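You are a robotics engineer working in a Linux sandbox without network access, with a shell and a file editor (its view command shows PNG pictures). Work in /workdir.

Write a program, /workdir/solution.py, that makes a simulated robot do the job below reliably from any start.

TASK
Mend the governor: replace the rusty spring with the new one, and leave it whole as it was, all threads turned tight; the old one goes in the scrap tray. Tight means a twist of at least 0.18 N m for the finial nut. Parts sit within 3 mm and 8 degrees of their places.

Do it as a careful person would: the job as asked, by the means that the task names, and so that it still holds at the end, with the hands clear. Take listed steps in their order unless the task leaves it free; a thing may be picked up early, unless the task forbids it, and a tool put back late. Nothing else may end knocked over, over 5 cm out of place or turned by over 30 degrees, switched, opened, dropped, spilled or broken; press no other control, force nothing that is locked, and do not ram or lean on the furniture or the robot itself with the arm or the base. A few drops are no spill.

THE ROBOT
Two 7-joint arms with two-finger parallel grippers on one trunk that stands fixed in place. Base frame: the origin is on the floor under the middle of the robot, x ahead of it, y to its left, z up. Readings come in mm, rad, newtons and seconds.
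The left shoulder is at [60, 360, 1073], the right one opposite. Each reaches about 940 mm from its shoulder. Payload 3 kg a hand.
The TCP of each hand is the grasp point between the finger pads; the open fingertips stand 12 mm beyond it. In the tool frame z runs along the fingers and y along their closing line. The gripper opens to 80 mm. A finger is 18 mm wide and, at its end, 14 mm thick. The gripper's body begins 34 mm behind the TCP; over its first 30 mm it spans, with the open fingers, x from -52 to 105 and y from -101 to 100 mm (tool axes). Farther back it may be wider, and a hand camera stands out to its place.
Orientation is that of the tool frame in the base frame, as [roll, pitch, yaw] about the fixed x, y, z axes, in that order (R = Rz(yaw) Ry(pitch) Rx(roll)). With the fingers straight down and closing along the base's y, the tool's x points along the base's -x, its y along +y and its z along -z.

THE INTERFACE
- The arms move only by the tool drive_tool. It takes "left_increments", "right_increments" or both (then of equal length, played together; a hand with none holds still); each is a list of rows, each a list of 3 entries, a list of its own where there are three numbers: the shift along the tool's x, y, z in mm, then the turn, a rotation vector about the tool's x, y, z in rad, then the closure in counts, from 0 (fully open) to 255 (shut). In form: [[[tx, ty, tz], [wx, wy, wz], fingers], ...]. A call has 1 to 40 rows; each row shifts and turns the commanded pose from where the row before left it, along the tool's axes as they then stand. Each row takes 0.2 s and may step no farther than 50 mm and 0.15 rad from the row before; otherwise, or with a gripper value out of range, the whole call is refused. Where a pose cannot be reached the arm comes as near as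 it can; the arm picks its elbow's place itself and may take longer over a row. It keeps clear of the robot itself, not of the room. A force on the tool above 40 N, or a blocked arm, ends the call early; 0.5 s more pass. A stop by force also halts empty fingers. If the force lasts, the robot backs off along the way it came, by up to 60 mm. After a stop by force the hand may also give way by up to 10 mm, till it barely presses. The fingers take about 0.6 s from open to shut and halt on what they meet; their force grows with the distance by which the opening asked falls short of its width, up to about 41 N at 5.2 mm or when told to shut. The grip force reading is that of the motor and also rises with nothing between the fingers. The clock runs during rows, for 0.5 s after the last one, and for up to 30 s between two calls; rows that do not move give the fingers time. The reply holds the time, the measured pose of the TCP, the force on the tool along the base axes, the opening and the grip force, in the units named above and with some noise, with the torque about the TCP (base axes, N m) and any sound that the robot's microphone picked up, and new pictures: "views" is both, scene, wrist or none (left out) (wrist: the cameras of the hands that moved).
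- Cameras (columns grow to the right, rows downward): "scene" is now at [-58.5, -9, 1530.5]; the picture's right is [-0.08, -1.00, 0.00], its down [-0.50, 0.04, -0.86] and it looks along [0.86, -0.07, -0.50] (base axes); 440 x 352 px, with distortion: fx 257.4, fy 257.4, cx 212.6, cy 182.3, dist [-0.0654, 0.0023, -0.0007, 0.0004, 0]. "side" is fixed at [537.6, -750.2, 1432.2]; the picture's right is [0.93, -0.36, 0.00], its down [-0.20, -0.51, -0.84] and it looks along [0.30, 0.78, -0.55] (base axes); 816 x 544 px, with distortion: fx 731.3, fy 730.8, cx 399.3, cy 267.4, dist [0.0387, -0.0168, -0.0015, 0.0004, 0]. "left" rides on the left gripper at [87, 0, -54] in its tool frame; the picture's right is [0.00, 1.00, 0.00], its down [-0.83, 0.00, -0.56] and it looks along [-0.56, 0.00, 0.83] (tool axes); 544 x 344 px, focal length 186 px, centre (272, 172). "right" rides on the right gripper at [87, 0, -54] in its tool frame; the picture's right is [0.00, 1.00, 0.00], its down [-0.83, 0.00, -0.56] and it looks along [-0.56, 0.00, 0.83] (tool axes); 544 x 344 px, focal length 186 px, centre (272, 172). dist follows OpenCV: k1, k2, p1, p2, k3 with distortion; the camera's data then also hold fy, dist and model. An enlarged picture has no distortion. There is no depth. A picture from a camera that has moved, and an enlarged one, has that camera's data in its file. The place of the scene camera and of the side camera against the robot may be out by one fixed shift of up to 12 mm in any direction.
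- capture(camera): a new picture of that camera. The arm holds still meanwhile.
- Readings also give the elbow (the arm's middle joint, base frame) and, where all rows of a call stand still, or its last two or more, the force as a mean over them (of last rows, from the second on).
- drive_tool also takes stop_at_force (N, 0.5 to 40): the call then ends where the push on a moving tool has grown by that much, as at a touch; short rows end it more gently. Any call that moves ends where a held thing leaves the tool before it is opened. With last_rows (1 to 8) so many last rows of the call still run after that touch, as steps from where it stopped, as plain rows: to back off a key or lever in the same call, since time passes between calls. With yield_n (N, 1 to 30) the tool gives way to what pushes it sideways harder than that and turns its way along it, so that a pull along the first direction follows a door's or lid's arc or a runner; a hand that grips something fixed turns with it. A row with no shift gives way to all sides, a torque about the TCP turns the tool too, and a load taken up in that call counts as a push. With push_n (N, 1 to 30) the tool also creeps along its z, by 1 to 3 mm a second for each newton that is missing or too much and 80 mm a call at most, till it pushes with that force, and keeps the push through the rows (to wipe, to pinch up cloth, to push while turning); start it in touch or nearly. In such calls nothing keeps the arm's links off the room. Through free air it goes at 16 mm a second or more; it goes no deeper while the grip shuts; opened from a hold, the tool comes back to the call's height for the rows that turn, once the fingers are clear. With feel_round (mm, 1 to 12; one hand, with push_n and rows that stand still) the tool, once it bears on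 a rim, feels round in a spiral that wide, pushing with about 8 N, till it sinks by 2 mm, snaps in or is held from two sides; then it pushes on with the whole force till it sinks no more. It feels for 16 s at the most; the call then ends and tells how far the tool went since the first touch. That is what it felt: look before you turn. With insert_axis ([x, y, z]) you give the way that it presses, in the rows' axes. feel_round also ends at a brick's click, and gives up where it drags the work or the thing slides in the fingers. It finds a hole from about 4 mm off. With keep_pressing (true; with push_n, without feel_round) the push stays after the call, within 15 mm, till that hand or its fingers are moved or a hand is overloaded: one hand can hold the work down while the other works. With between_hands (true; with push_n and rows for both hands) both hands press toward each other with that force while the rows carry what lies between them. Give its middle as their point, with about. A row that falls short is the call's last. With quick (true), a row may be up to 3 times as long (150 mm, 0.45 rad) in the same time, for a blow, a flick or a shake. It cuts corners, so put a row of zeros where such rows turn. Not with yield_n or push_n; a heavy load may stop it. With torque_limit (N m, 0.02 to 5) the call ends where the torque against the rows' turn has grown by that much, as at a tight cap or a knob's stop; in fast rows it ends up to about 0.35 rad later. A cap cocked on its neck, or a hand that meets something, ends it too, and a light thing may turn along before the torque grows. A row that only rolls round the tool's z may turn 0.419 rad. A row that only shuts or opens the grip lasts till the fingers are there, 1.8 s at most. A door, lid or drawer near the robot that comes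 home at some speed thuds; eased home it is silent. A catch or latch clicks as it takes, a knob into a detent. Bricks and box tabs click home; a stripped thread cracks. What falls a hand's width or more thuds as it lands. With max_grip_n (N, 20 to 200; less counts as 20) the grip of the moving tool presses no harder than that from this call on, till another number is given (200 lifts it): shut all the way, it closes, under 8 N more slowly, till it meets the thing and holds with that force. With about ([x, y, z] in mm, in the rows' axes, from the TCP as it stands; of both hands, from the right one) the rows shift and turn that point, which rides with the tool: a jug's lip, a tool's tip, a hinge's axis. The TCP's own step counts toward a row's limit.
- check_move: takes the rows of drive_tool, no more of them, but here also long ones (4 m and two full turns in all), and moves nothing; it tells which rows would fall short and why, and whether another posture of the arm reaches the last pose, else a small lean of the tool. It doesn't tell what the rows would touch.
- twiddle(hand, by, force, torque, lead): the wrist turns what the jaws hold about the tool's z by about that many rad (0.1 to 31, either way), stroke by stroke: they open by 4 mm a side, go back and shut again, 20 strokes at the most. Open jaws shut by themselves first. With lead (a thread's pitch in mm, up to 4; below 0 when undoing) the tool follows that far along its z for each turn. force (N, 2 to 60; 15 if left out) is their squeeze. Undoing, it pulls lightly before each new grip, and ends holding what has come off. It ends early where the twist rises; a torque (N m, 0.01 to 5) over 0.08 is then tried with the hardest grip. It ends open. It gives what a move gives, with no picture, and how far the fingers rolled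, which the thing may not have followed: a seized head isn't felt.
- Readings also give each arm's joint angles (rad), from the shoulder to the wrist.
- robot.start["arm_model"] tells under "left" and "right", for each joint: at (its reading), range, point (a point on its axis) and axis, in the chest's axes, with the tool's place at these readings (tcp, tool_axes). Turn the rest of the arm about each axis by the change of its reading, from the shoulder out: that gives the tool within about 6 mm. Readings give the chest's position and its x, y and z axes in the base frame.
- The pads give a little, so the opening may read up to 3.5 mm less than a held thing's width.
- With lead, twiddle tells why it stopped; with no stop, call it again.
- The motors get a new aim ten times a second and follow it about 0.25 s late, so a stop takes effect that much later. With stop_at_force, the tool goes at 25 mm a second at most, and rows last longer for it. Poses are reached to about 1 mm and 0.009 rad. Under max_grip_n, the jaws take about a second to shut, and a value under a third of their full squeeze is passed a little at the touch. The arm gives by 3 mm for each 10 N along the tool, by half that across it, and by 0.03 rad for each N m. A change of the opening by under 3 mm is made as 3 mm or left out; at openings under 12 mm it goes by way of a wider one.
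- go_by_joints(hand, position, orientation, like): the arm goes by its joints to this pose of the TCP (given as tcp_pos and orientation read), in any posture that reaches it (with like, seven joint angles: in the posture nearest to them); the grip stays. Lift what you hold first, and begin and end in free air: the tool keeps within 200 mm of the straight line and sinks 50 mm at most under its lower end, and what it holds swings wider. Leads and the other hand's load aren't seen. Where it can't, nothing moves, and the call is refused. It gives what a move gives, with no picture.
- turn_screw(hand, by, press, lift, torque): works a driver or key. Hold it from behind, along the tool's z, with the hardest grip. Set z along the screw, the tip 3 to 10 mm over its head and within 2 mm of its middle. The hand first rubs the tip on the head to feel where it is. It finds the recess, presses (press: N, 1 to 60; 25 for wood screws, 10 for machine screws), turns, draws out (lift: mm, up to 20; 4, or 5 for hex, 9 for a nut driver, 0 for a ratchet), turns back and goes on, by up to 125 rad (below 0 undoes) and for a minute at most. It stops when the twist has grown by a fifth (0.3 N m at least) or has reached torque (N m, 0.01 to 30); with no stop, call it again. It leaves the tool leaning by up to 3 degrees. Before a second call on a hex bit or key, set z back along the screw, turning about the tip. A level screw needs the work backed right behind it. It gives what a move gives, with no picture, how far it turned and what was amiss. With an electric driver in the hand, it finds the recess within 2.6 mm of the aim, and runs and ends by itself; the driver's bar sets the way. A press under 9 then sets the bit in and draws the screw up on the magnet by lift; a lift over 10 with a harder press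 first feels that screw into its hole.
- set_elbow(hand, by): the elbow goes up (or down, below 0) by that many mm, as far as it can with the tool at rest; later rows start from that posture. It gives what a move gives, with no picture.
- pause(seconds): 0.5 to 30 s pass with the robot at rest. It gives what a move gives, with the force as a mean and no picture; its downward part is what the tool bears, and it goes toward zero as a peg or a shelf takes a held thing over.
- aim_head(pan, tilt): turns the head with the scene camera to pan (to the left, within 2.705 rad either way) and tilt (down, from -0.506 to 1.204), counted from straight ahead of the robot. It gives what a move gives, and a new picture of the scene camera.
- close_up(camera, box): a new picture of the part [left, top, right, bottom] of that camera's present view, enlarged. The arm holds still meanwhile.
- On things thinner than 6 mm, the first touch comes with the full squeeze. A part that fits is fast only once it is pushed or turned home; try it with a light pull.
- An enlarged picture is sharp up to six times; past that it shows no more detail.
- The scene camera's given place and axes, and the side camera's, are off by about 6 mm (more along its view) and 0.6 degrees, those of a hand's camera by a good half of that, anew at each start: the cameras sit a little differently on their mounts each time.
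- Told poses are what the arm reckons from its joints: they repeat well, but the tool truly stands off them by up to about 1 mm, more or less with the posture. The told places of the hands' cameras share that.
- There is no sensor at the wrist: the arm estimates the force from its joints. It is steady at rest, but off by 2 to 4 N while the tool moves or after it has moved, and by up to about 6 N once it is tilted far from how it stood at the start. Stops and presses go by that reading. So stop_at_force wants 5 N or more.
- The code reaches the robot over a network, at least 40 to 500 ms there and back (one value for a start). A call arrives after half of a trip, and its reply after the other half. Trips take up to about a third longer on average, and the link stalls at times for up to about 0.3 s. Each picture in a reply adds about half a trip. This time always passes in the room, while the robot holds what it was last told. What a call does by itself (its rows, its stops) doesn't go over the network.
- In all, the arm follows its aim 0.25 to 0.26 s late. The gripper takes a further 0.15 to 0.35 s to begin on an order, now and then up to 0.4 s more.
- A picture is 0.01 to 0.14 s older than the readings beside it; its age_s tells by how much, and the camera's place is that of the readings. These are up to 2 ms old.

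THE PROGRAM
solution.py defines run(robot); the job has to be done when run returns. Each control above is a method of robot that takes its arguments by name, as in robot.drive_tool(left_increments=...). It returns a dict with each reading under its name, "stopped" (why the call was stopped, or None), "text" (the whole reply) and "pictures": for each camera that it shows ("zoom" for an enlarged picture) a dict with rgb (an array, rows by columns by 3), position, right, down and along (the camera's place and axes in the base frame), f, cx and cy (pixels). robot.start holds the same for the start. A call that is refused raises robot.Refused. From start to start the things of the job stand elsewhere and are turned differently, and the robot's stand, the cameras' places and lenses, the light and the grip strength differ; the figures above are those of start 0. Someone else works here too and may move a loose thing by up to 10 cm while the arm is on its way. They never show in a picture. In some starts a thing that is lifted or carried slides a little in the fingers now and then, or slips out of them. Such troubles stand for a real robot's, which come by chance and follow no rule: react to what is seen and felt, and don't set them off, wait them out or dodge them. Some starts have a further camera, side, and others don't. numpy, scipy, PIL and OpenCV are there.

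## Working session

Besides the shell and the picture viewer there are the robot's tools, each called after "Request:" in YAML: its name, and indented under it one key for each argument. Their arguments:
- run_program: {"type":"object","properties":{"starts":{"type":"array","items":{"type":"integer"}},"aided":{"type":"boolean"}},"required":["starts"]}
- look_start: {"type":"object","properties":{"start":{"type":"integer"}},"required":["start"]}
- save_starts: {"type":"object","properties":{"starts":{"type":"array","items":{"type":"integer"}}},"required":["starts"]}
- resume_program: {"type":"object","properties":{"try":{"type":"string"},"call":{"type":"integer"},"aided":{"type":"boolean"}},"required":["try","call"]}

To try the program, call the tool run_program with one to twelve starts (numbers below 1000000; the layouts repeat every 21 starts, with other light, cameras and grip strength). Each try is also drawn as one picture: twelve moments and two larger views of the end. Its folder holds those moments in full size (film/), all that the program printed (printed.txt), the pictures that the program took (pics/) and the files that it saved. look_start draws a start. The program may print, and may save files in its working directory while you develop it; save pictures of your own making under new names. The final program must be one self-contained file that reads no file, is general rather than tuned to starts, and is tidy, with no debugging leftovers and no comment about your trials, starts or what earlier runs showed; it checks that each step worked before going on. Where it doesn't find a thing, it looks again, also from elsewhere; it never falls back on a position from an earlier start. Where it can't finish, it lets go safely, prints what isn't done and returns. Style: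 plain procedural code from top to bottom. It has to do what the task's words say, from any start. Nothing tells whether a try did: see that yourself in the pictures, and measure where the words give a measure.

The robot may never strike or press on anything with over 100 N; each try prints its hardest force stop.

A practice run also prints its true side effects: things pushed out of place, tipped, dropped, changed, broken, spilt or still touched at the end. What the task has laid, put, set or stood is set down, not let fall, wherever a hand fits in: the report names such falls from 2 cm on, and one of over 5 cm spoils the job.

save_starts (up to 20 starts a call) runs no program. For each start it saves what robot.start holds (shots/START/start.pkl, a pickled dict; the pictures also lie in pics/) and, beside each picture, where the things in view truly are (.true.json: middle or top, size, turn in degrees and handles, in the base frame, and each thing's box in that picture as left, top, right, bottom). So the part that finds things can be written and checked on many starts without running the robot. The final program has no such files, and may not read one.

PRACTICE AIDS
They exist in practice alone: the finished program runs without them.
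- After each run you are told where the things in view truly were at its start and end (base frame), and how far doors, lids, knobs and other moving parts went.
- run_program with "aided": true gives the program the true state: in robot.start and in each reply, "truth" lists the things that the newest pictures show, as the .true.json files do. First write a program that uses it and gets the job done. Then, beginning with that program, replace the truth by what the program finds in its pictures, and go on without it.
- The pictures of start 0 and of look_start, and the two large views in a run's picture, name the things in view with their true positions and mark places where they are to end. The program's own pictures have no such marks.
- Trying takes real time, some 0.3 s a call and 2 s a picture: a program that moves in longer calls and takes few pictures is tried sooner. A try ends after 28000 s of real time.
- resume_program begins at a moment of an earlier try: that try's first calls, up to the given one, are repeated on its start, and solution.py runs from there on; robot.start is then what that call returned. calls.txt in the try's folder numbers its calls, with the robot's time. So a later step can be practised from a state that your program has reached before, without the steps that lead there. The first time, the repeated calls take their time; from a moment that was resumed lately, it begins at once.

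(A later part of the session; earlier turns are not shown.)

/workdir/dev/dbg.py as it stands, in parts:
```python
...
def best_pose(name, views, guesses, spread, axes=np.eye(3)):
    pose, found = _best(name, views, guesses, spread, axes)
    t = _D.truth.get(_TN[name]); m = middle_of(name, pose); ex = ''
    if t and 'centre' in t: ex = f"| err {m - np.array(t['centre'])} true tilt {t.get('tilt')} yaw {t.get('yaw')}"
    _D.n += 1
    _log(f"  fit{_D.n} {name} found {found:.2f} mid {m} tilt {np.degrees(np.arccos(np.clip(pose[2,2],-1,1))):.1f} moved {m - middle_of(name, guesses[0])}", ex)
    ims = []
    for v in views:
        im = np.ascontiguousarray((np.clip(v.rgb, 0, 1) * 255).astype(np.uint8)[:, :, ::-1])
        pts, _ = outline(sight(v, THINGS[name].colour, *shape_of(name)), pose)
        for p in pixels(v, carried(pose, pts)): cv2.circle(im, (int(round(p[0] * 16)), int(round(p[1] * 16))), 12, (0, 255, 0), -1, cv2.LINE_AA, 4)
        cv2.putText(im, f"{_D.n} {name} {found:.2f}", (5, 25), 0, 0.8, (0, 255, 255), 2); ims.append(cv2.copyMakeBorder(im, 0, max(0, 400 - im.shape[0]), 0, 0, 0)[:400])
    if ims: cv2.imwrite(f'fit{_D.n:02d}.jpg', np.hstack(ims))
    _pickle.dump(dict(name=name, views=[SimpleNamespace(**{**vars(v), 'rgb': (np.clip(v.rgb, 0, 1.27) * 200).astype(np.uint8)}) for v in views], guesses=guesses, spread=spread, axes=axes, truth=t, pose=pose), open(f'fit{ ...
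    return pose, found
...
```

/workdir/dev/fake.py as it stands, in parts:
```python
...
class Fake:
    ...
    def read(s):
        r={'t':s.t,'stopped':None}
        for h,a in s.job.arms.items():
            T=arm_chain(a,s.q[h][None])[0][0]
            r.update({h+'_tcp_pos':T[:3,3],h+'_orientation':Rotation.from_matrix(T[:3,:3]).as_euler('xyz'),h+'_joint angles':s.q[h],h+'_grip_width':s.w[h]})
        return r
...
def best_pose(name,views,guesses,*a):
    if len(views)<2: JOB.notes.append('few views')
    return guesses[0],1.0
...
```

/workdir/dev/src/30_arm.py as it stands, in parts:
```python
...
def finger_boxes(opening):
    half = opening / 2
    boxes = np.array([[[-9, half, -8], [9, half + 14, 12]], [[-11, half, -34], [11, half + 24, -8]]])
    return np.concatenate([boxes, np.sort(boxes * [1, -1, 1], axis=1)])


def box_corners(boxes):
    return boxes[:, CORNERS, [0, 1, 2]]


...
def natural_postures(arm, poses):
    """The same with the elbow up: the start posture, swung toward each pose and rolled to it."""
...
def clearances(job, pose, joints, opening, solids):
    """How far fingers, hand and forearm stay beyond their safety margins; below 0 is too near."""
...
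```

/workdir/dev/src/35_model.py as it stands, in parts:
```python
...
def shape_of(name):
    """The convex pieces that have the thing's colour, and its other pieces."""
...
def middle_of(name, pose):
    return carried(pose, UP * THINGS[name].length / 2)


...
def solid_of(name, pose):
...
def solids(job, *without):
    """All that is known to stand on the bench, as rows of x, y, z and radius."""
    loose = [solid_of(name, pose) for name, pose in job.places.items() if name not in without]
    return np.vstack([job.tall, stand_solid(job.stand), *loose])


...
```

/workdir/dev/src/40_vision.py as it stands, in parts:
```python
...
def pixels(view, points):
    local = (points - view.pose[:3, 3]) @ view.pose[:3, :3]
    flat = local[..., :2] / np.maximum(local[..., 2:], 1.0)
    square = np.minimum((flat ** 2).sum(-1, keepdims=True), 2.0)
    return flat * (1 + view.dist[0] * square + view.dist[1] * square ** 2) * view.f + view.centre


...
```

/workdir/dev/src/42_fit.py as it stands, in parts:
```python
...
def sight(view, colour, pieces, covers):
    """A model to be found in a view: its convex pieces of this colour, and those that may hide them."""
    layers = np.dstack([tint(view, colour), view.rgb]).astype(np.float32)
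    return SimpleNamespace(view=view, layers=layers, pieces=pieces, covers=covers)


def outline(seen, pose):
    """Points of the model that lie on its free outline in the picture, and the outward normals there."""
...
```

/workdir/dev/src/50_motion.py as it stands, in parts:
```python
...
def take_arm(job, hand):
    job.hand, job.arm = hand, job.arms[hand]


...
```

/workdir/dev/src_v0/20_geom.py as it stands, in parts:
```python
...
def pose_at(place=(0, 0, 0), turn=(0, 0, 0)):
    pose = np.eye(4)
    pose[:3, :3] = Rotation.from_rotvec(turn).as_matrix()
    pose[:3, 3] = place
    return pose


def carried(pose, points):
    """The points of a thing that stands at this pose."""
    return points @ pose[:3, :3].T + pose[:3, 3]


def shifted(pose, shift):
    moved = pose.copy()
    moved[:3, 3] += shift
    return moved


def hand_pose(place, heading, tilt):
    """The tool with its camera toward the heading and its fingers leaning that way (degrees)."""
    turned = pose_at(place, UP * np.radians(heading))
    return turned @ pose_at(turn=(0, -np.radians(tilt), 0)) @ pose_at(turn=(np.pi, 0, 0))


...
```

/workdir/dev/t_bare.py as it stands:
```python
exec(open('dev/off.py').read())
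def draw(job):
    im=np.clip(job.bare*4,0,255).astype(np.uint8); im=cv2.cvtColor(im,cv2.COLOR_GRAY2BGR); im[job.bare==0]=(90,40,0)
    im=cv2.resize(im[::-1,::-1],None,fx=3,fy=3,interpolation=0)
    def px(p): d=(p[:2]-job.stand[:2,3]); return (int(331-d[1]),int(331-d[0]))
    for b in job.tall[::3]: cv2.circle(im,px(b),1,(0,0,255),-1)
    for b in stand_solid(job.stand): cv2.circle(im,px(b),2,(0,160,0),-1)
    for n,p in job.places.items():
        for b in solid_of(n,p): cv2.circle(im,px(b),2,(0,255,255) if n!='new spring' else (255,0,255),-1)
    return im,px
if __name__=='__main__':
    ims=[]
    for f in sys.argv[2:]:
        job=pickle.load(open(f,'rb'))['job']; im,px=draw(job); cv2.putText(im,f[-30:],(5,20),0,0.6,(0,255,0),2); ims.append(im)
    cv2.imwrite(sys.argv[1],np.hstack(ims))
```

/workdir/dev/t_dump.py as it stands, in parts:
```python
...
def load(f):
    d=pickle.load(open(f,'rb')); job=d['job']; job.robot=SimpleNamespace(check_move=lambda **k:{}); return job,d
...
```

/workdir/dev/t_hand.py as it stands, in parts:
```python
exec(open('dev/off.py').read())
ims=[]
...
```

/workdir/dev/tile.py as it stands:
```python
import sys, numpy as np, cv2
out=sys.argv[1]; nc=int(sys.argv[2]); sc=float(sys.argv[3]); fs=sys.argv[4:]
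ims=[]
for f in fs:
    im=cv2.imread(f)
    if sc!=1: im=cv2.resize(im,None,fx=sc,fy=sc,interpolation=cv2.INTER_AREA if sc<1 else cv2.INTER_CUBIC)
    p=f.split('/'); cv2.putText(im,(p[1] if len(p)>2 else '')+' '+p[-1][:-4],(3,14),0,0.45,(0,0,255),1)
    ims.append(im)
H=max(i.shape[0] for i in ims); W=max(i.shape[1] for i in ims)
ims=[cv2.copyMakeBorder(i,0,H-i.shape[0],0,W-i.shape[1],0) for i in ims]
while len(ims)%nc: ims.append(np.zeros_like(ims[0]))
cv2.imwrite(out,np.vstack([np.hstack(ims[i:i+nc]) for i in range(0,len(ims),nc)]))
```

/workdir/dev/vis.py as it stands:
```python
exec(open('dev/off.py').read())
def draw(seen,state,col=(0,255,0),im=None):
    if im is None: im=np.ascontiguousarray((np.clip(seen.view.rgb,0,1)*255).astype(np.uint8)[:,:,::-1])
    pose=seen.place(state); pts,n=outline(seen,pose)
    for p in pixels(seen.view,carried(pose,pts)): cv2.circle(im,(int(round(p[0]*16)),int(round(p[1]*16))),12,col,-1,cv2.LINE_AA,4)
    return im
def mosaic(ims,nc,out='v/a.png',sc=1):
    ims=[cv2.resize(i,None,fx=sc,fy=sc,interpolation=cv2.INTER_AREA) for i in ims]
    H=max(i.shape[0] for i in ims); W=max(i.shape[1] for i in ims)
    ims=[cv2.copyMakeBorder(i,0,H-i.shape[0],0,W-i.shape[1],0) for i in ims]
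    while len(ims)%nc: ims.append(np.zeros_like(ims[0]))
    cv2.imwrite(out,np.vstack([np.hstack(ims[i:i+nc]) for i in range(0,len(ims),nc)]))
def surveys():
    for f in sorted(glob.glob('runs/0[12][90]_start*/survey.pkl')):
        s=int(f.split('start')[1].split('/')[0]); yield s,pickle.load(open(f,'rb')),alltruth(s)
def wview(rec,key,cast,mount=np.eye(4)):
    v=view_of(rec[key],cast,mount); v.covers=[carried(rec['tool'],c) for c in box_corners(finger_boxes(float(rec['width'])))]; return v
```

```bash
cd /workdir && cat > dev/t_search.py <<'E'
exec(open('dev/t_dump.py').read().split("if __name__")[0])
job,d=load(glob.glob(sys.argv[1]+'/dump*fail.pkl')[0]); name='new spring'; take_arm(job,job.main)
P=job.places[name]; M=middle_of(name,P)
things=solids(job,name); things=things[np.linalg.norm(things[:,:2]-P[:2,3],axis=1)<260]; own=solid_of(name,P)
C=[]
for lean in range(0,46,5):
  for b in range(-90,121,15):
    for hd in range(0,360,10):
      for aside in (-22,0,22):
        T=pose_at(M,np.radians(lean)*np.array([np.sin(np.radians(b)),-np.cos(np.radians(b)),0]))@hand_pose((0,0,0),hd,0)@pose_at((0,aside,0))
        low=carried(T,box_corners(finger_boxes(80)))[...,2].min()-job.bench; T=T@pose_at(UP*(1.5-low)/T[2,2])
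        tips=carried(T,np.array([[0,-np.sign(aside)*40,12]]))[:,2].max()-job.bench
        if tips<14 and carried(T,box_corners(HAND_BOXES))[...,2].min()>job.bench+6: C.append((T,lean,b,hd,aside,round(tips)))
H=np.array([c[0] for c in C]); j,room=natural_postures(job.arm,H); out=[]
for c,q,r in zip(C,j,room):
    if r>0.02:
        g=clearances(job,c[0],q,80,things); out.append((round(g.min(),1),round(r,2),c[1:],g.round(1),c[0][:3,1].round(2),'skew',round(np.degrees(np.arcsin(abs(c[0][:3,1]@P[:3,2]))))))
out.sort(key=lambda o:-o[0]); print(len(C),len(out),sum(o[0]>0 for o in out))
for o in out[:16]: print('   ',*o)
E
time python dev/t_search.py runs/026_start0; python dev/t_bare.py v/a.png runs/026_start0/dump*fail.pkl runs/026_start18/dump*fail.pkl
```

```text
9112 1851 0
    -5.7 0.05 (30, -30, 90, 22, 10) [-5.7  5.  -2.9  1.4 12.4 -3.6 54.2] [0.9  0.06 0.43] skew 64
    -6.0 0.12 (40, -30, 100, 22, 12) [-5.5  5.  -4.6 -6.   2.9 13.2 47.6] [0.83 0.26 0.49] skew 57
    -6.0 0.34 (40, -30, 280, -22, 12) [-5.5  5.  -4.6 -6.   2.9  6.7 47.6] [-0.83 -0.26 -0.49] skew 57
    -6.3 0.25 (40, 75, 170, 22, 11) [ 7.1  5.  -3.6 10.   0.1 -6.3 52.4] [0.11 0.76 0.64] skew 8
    -6.5 0.26 (40, 75, 350, -22, 11) [ 7.1  5.  -6.5 10.   0.1 -5.7 52.3] [-0.11 -0.76 -0.64] skew 8
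    -6.6 0.31 (35, -30, 260, -22, 11) [-6.3  5.  -0.3 -2.8  5.8 -6.6 54.1] [-0.84  0.09 -0.54] skew 57
    -7.0 0.31 (35, -45, 0, 22, 11) [13.5  5.  -7.  12.4  9.7 -5.  48.8] [-0.09 -0.91  0.41] skew 7
    -7.0 0.27 (35, -45, 10, 22, 11) [12.9  5.  -7.  -0.   7.5 -4.  51.6] [ 0.07 -0.88  0.47] skew 2
    -7.0 0.31 (35, -45, 180, -22, 11) [13.5  5.  -7.  12.4  9.7 -4.8 48.8] [ 0.09  0.91 -0.41] skew 7
    -7.0 0.27 (35, -45, 190, -22, 11) [12.9  5.  -7.  -0.   7.5 -3.8 51.5] [-0.07  0.88 -0.47] skew 2
    -7.0 0.36 (40, -45, 0, 22, 12) [ 9.1  5.  -7.   7.5  4.2  4.5 46. ] [-0.12 -0.88  0.45] skew 8
    -7.0 0.33 (40, -45, 10, 22, 12) [12.1  5.  -7.  -4.9  1.8  5.8 49.1] [ 0.04 -0.85  0.53] skew 0
    -7.0 0.35 (40, -45, 180, -22, 12) [ 9.1  5.  -7.   7.5  4.2  4.6 45.9] [ 0.12  0.88 -0.45] skew 8
    -7.0 0.33 (40, -45, 190, -22, 12) [12.1  5.  -7.  -4.9  1.8  5.9 49. ] [-0.04  0.85 -0.53] skew 0
    -7.3 0.06 (35, -30, 90, 22, 11) [-7.3  5.  -0.5 -1.9  6.7  4.4 52.7] [0.86 0.08 0.5 ] skew 60
    -7.3 0.28 (35, -30, 270, -22, 11) [-7.3  5.  -0.5 -1.9  6.7 -3.5 52.6] [-0.86 -0.08 -0.5 ] skew 60
real	0m4.627s
user	0m4.789s
sys	0m0.040s
```

View /workdir/v/a.png

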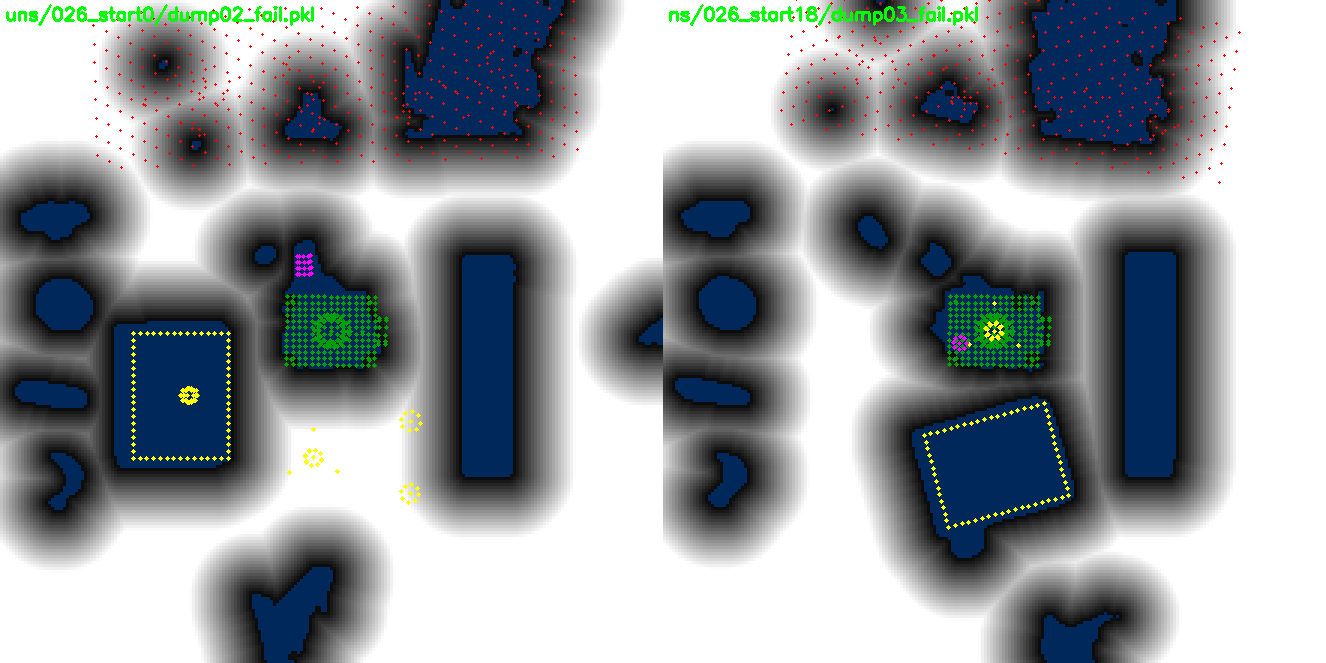

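```bash
cd /workdir && cat > dev/t_search3.py <<'E'
exec(open('dev/t_dump.py').read().split("if __name__")[0])
job,d=load(glob.glob('runs/026_start0/dump*fail.pkl')[0]); name='new spring'; take_arm(job,job.main); job.clutter=np.zeros((0,4))
rng=np.random.default_rng(0)
def best(P,deep=14,iters=14):
    M=middle_of(name,P); things=solids(job,name); things=things[np.linalg.norm(things[:,:2]-P[:2,3],axis=1)<200]; own=solid_of(name,P)
    def score(X):
        H=np.array([pose_at(M,(*np.radians(x[:2]),0))@hand_pose((0,0,0),x[2],0)@pose_at(-np.array([np.clip(x[3],-9,9),x[4],np.clip(x[5],0,deep)])) for x in X])
        j,room=natural_postures(job.arm,H); S=[]
        for T,q,r,x in zip(H,j,room,X):
            if r<0.02: S.append((-99,None)); continue
            op=np.clip(x[6],30,80); g=clearances(job,T,q,op,things); g[1]/=10
            loc=np.column_stack([carried(np.linalg.inv(T),own[:,:3]),own[:,3]]); between=op/2-np.abs(loc[:,1]).max()-4-1
            g=np.append(g,between); g[1]=g[1]*3; S.append((g.min(),g.round(1)))
        return S
    X=np.column_stack([rng.uniform(-40,40,1500),rng.uniform(-45,0,1500),rng.uniform(0,360,1500),rng.uniform(-9,9,1500),rng.uniform(-25,25,1500),rng.uniform(4,deep,1500),rng.uniform(50,80,1500)])
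    S=score(X)
    for it in range(iters):
        o=np.argsort([-s[0] for s in S])[:25]; X=X[o]; S=[S[i] for i in o]
        N=np.repeat(X,10,0)+rng.normal(size=(250,7))*[4,4,8,3,4,2,5]*0.85**it; X=np.vstack([X,N]); S+=score(N)
    i=np.argmax([s[0] for s in S]); return S[i],X[i].round(1)
P=job.places[name]
for dy,deep in ((0,12),(0,15),(25,12),(50,12),(-40,12),(-60,12),(-80,12)): print(dy,deep,*best(shifted(P,[0,dy,0]),deep),flush=True)
E
time python dev/t_search3.py
```

```text
0 12 (np.float64(-7.0), array([21.2, -2.2, -7. , 96. , 18.1, -4.4, 39.4, -4.8])) [-12.4 -25.5 356.9  -5.7  13.5  13.5  43.1]
0 15 (np.float64(-6.173673378406846), array([-6.2,  2.6, -6.1, 96. ,  5.7, 14.3, 19.7, -3.9])) [-37.6 -30.  293.7  -5.2  -8.7  17.3  40.6]
25 12 (np.float64(0.24090316282047297), array([31.3,  0.2,  0.9, 96. , 16.7,  0.5, 46.3,  6.5])) [-10.8 -22.6 194.7   7.2   6.2  12.8  51.3]
50 12 (np.float64(11.298211843187104), array([19.9, 11.3, 12. , 96. , 25.4, 11.3, 45.5, 11.5])) [  5.5 -23.3 206.   14.1 -14.   18.7  81.7]
-40 12 (np.float64(2.9472821684005126), array([ 9.2,  3.2,  3.4, 96. , 37. ,  2.9, 48.7,  3. ])) [  5.8  -5.8 186.7  -7.3  24.5  12.2  99. ]
-60 12 (np.float64(7.863645984331384), array([11.9,  8. ,  8.1, 96. , 36.4,  7.9, 50.2,  9.1])) [  6.8  -4.5 181.7  -7.2   7.7  14.5  57.2]
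-80 12 (np.float64(12.240419460106551), array([13.9, 14.1, 12.2, 96. , 42.8, 16.2, 51.3, 12.6])) [  3.7  -2.2 172.7  -9.2  13.1  12.5  77.4]
real	0m26.322s
user	0m26.439s
sys	0m0.052s
```

```bash
cd /workdir && cat dev/t_dims.py; python dev/tile.py v/a.png 2 1.0 runs/026_start3/fit03.jpg runs/026_start18/fit17.jpg; ls runs/026_start19/pics | sed -n '40,60p' | tr '\n' ' '
```

```text
exec(open('dev/vis.py').read())
from scipy.optimize import minimize
def load(f):
    d=pickle.load(open(f,'rb'))
    for v in d['views']: v.rgb=(v.rgb/200).astype(np.float32)
    return d
def cases(name,pred,n=14):
    out=[]
    for f in sorted(glob.glob('runs/02[1-9]_start*/fit*.pkl')):
        d=pickle.load(open(f,'rb'))
        if d['name']==name and d['truth'] and 'centre' in d['truth'] and d['views'] and pred(d) and np.linalg.norm((middle_of(name,d['pose'])-d['truth']['centre'])[:2])<7: out.append(f)
    return [load(f) for f in out[::max(1,len(out)//n)]]
def tune(name,cs,shape,x0,steps):
    ss=[[sight(v,THINGS[name].colour,[],[]) for v in d['views']] for d in cs]
    def score(x):
        fs=[]
        for d,S in zip(cs,ss):
            for s in S: s.pieces,s.covers=shape(x)
            P=d['pose']; st,f=fit(S,lambda st,v:shifted(P,[st[0],st[1],0])@pose_at(turn=UP*st[2]),[2,2,0.05],(2,1.5,1)); fs.append(f)
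        return np.mean(fs)
    x=np.array(x0,float); b=score(x); print(name,len(cs),'start',b)
    for sc in (1,1,0.5):
        for i in range(len(x)):
            for sg in(1,-1):
                while True:
                    y=x.copy(); y[i]+=sg*steps[i]*sc; s=score(y)
                    if s>b+1e-3: x,b=y,s
                    else: break
        print(x,b)
if __name__=='__main__':
    def tray(x):
        c=lattice([-1,1],[-1,1],[0]).reshape(-1,1,3)
        return [np.reshape([c*([x[0],x[1],0]-x[2]*np.ones(3))+ring(x[2],x[3]),c*([x[0]-x[4],x[1]-x[4],0]-x[5]*np.ones(3))+ring(x[5],0)],(-1,3))],[]
    tune('tray',cases('tray',lambda d:d['spread'][2]==0,10),tray,[50,65,7,24,3,7],[0.5,0.5,1,1,1,1])
    cyl=lambda x:([drum(x[0],x[1],x[2])],[])
    tune('new spring',cases('new spring',lambda d:d['spread'][1]>1 and d['spread'][2]<1),cyl,[11,0,28],[0.2,0.5,0.5])
    tune('sleeve',cases('sleeve',lambda d:d['spread'][1]>1 and d['spread'][2]<1),cyl,[13,0,20],[0.2,0.5,0.5])
045_zoom.png 049_zoom.json 049_zoom.png 053_zoom.json 053_zoom.png 056_zoom.json 056_zoom.png 060_zoom.json 060_zoom.png 084_zoom.json 084_zoom.png 090_zoom.json 090_zoom.png 104_right.json 104_right.png 107_right.json 107_right.png 110_right.json 110_right.png 113_right.json 113_right.png 
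```

View /workdir/v/a.png

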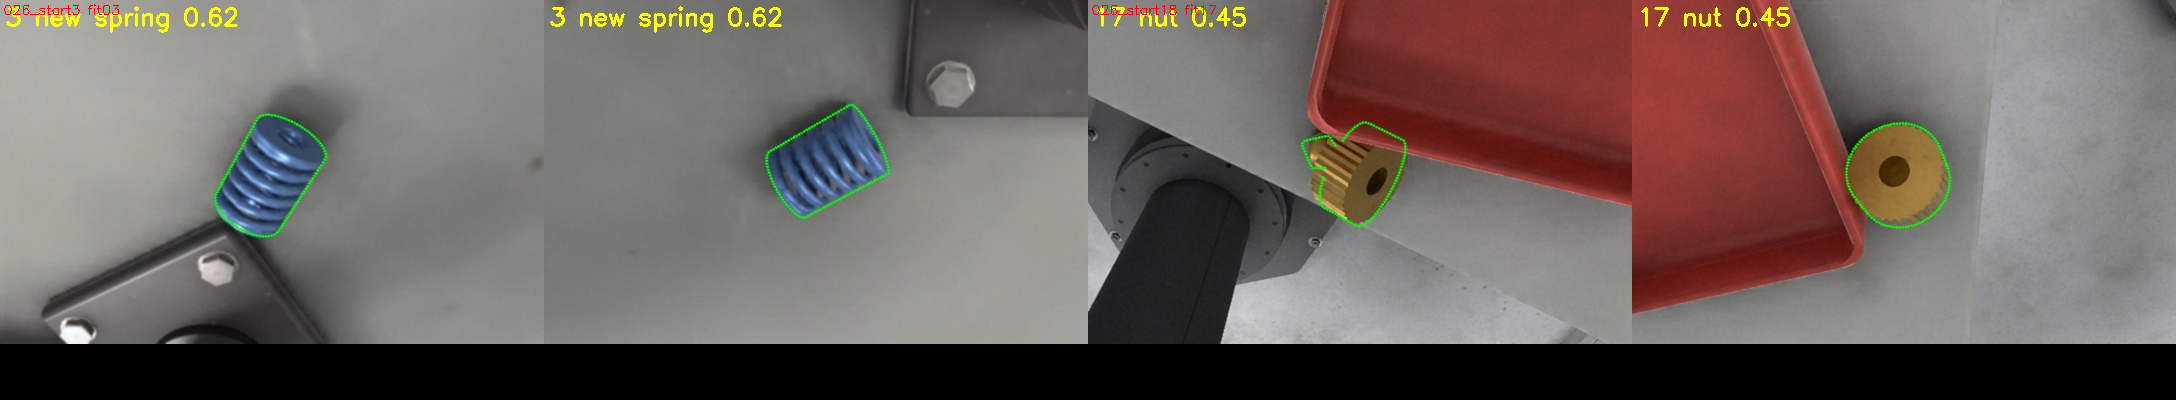

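```bash
cd /workdir && cat > dev/t_fits.py <<'E'
exec(open('dev/off.py').read())
def load(f):
    d=pickle.load(open(f,'rb'))
    for v in d['views']: v.rgb=(v.rgb/200).astype(np.float32)
    d['f']=f[5:].replace('_start','/').replace('.pkl',''); return d
def allfits(pat='runs/02[5-9]_start*/fit*.pkl'):
    for f in sorted(glob.glob(pat)):
        d=load(f)
        if d['views'] and d['truth'] and 'centre' in d['truth']: yield d
def err(d,pose):
    t=d['truth']; e=middle_of(d['name'],pose)-t['centre']; tilt=np.degrees(np.arccos(np.clip(pose[2,2],-1,1)))
    return e,tilt-t['tilt']
def drawn(d,pose,label=''):
    ims=[]
    for v in d['views']:
        im=np.ascontiguousarray((np.clip(v.rgb,0,1)*255).astype(np.uint8)[:,:,::-1]); pts,_=outline(sight(v,THINGS[d['name']].colour,*shape_of(d['name'])),pose)
        for p in pixels(v,carried(pose,pts)): cv2.circle(im,(int(p[0]*16),int(p[1]*16)),12,(0,255,0),-1,cv2.LINE_AA,4)
        cv2.putText(im,d['f']+' '+label,(5,20),0,0.6,(0,255,255),2); ims.append(cv2.resize(im,(544,344)))
    return ims
def sheet(ims,n,f='v/a.png'):
    ims=ims+[ims[0]*0]*(-len(ims)%n); cv2.imwrite(f,np.vstack([np.hstack(ims[i:i+n]) for i in range(0,len(ims),n)]))
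if __name__=='__main__':
    ims=[]
    for d in allfits():
        if d['spread'][1]==0:
            pose,found=best_pose(d['name'],d['views'],d['guesses'],d['spread'],d['axes']); e,t=err(d,pose)
            if found<0.55 or abs(t)>3 or abs(e[2])>2: print(d['f'],d['name'],f'{found:.2f}',e,f'{t:.0f}'); ims+=drawn(d,pose,f'{found:.2f}')
    sheet(ims[:16],4)
E
python dev/t_fits.py
```

```text
025/4/fit15 new spring 0.53 [-1.17 -0.12 -1.66] 0
025/4/fit24 nut 0.40 [ 0.64  0.34 -1.54] 0
026/0/fit05 nut 0.28 [ 0.36  1.74 -0.82] 1
026/0/fit09 sleeve 0.46 [ 0.46  0.36 -0.36] 1
026/1/fit07 head 0.22 [2.38 5.67 0.74] -1
026/10/fit24 head 0.26 [-4.28  3.56  5.43] -8
026/10/fit30 nut 0.20 [-0.58  1.01  3.59] -33
026/10/fit31 nut 0.32 [0.79 1.18 2.21] -18
026/10/fit32 nut 0.81 [-0.5   1.52  0.34] -4
026/12/fit07 head 0.38 [-5.   -0.39  0.03] -1
026/12/fit09 sleeve 0.45 [ 0.19 -0.23  0.16] 1
026/12/fit15 new spring 0.39 [ 0.78 -0.   -0.85] 0
026/12/fit24 nut 0.54 [-1.24  0.4  -0.07] 1
026/17/fit12 rusty spring 0.49 [-0.19 -1.2  -0.02] -1
026/17/fit15 new spring 0.44 [-0.52 -0.89 -0.81] -1
026/17/fit21 head 0.34 [-0.54  4.01  0.56] 0
026/18/fit04 nut 0.30 [ 0.44  0.48 -0.25] 0
026/2/fit09 sleeve 0.39 [ 0.28  0.25 -0.19] 1
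026/2/fit12 rusty spring 0.53 [ 0.79 -0.11 -0.92] -1
026/20/fit04 nut 0.40 [-0.09 -0.43  0.79] 0
026/20/fit08 sleeve 0.45 [0.4  0.14 0.7 ] 0
026/20/fit23 nut 0.43 [-1.27  0.4   0.62] 0
026/8/fit05 nut 0.38 [-0.08 -0.06 -0.25] 1
026/8/fit16 new spring 0.49 [-0.17  0.22  0.99] 0
```

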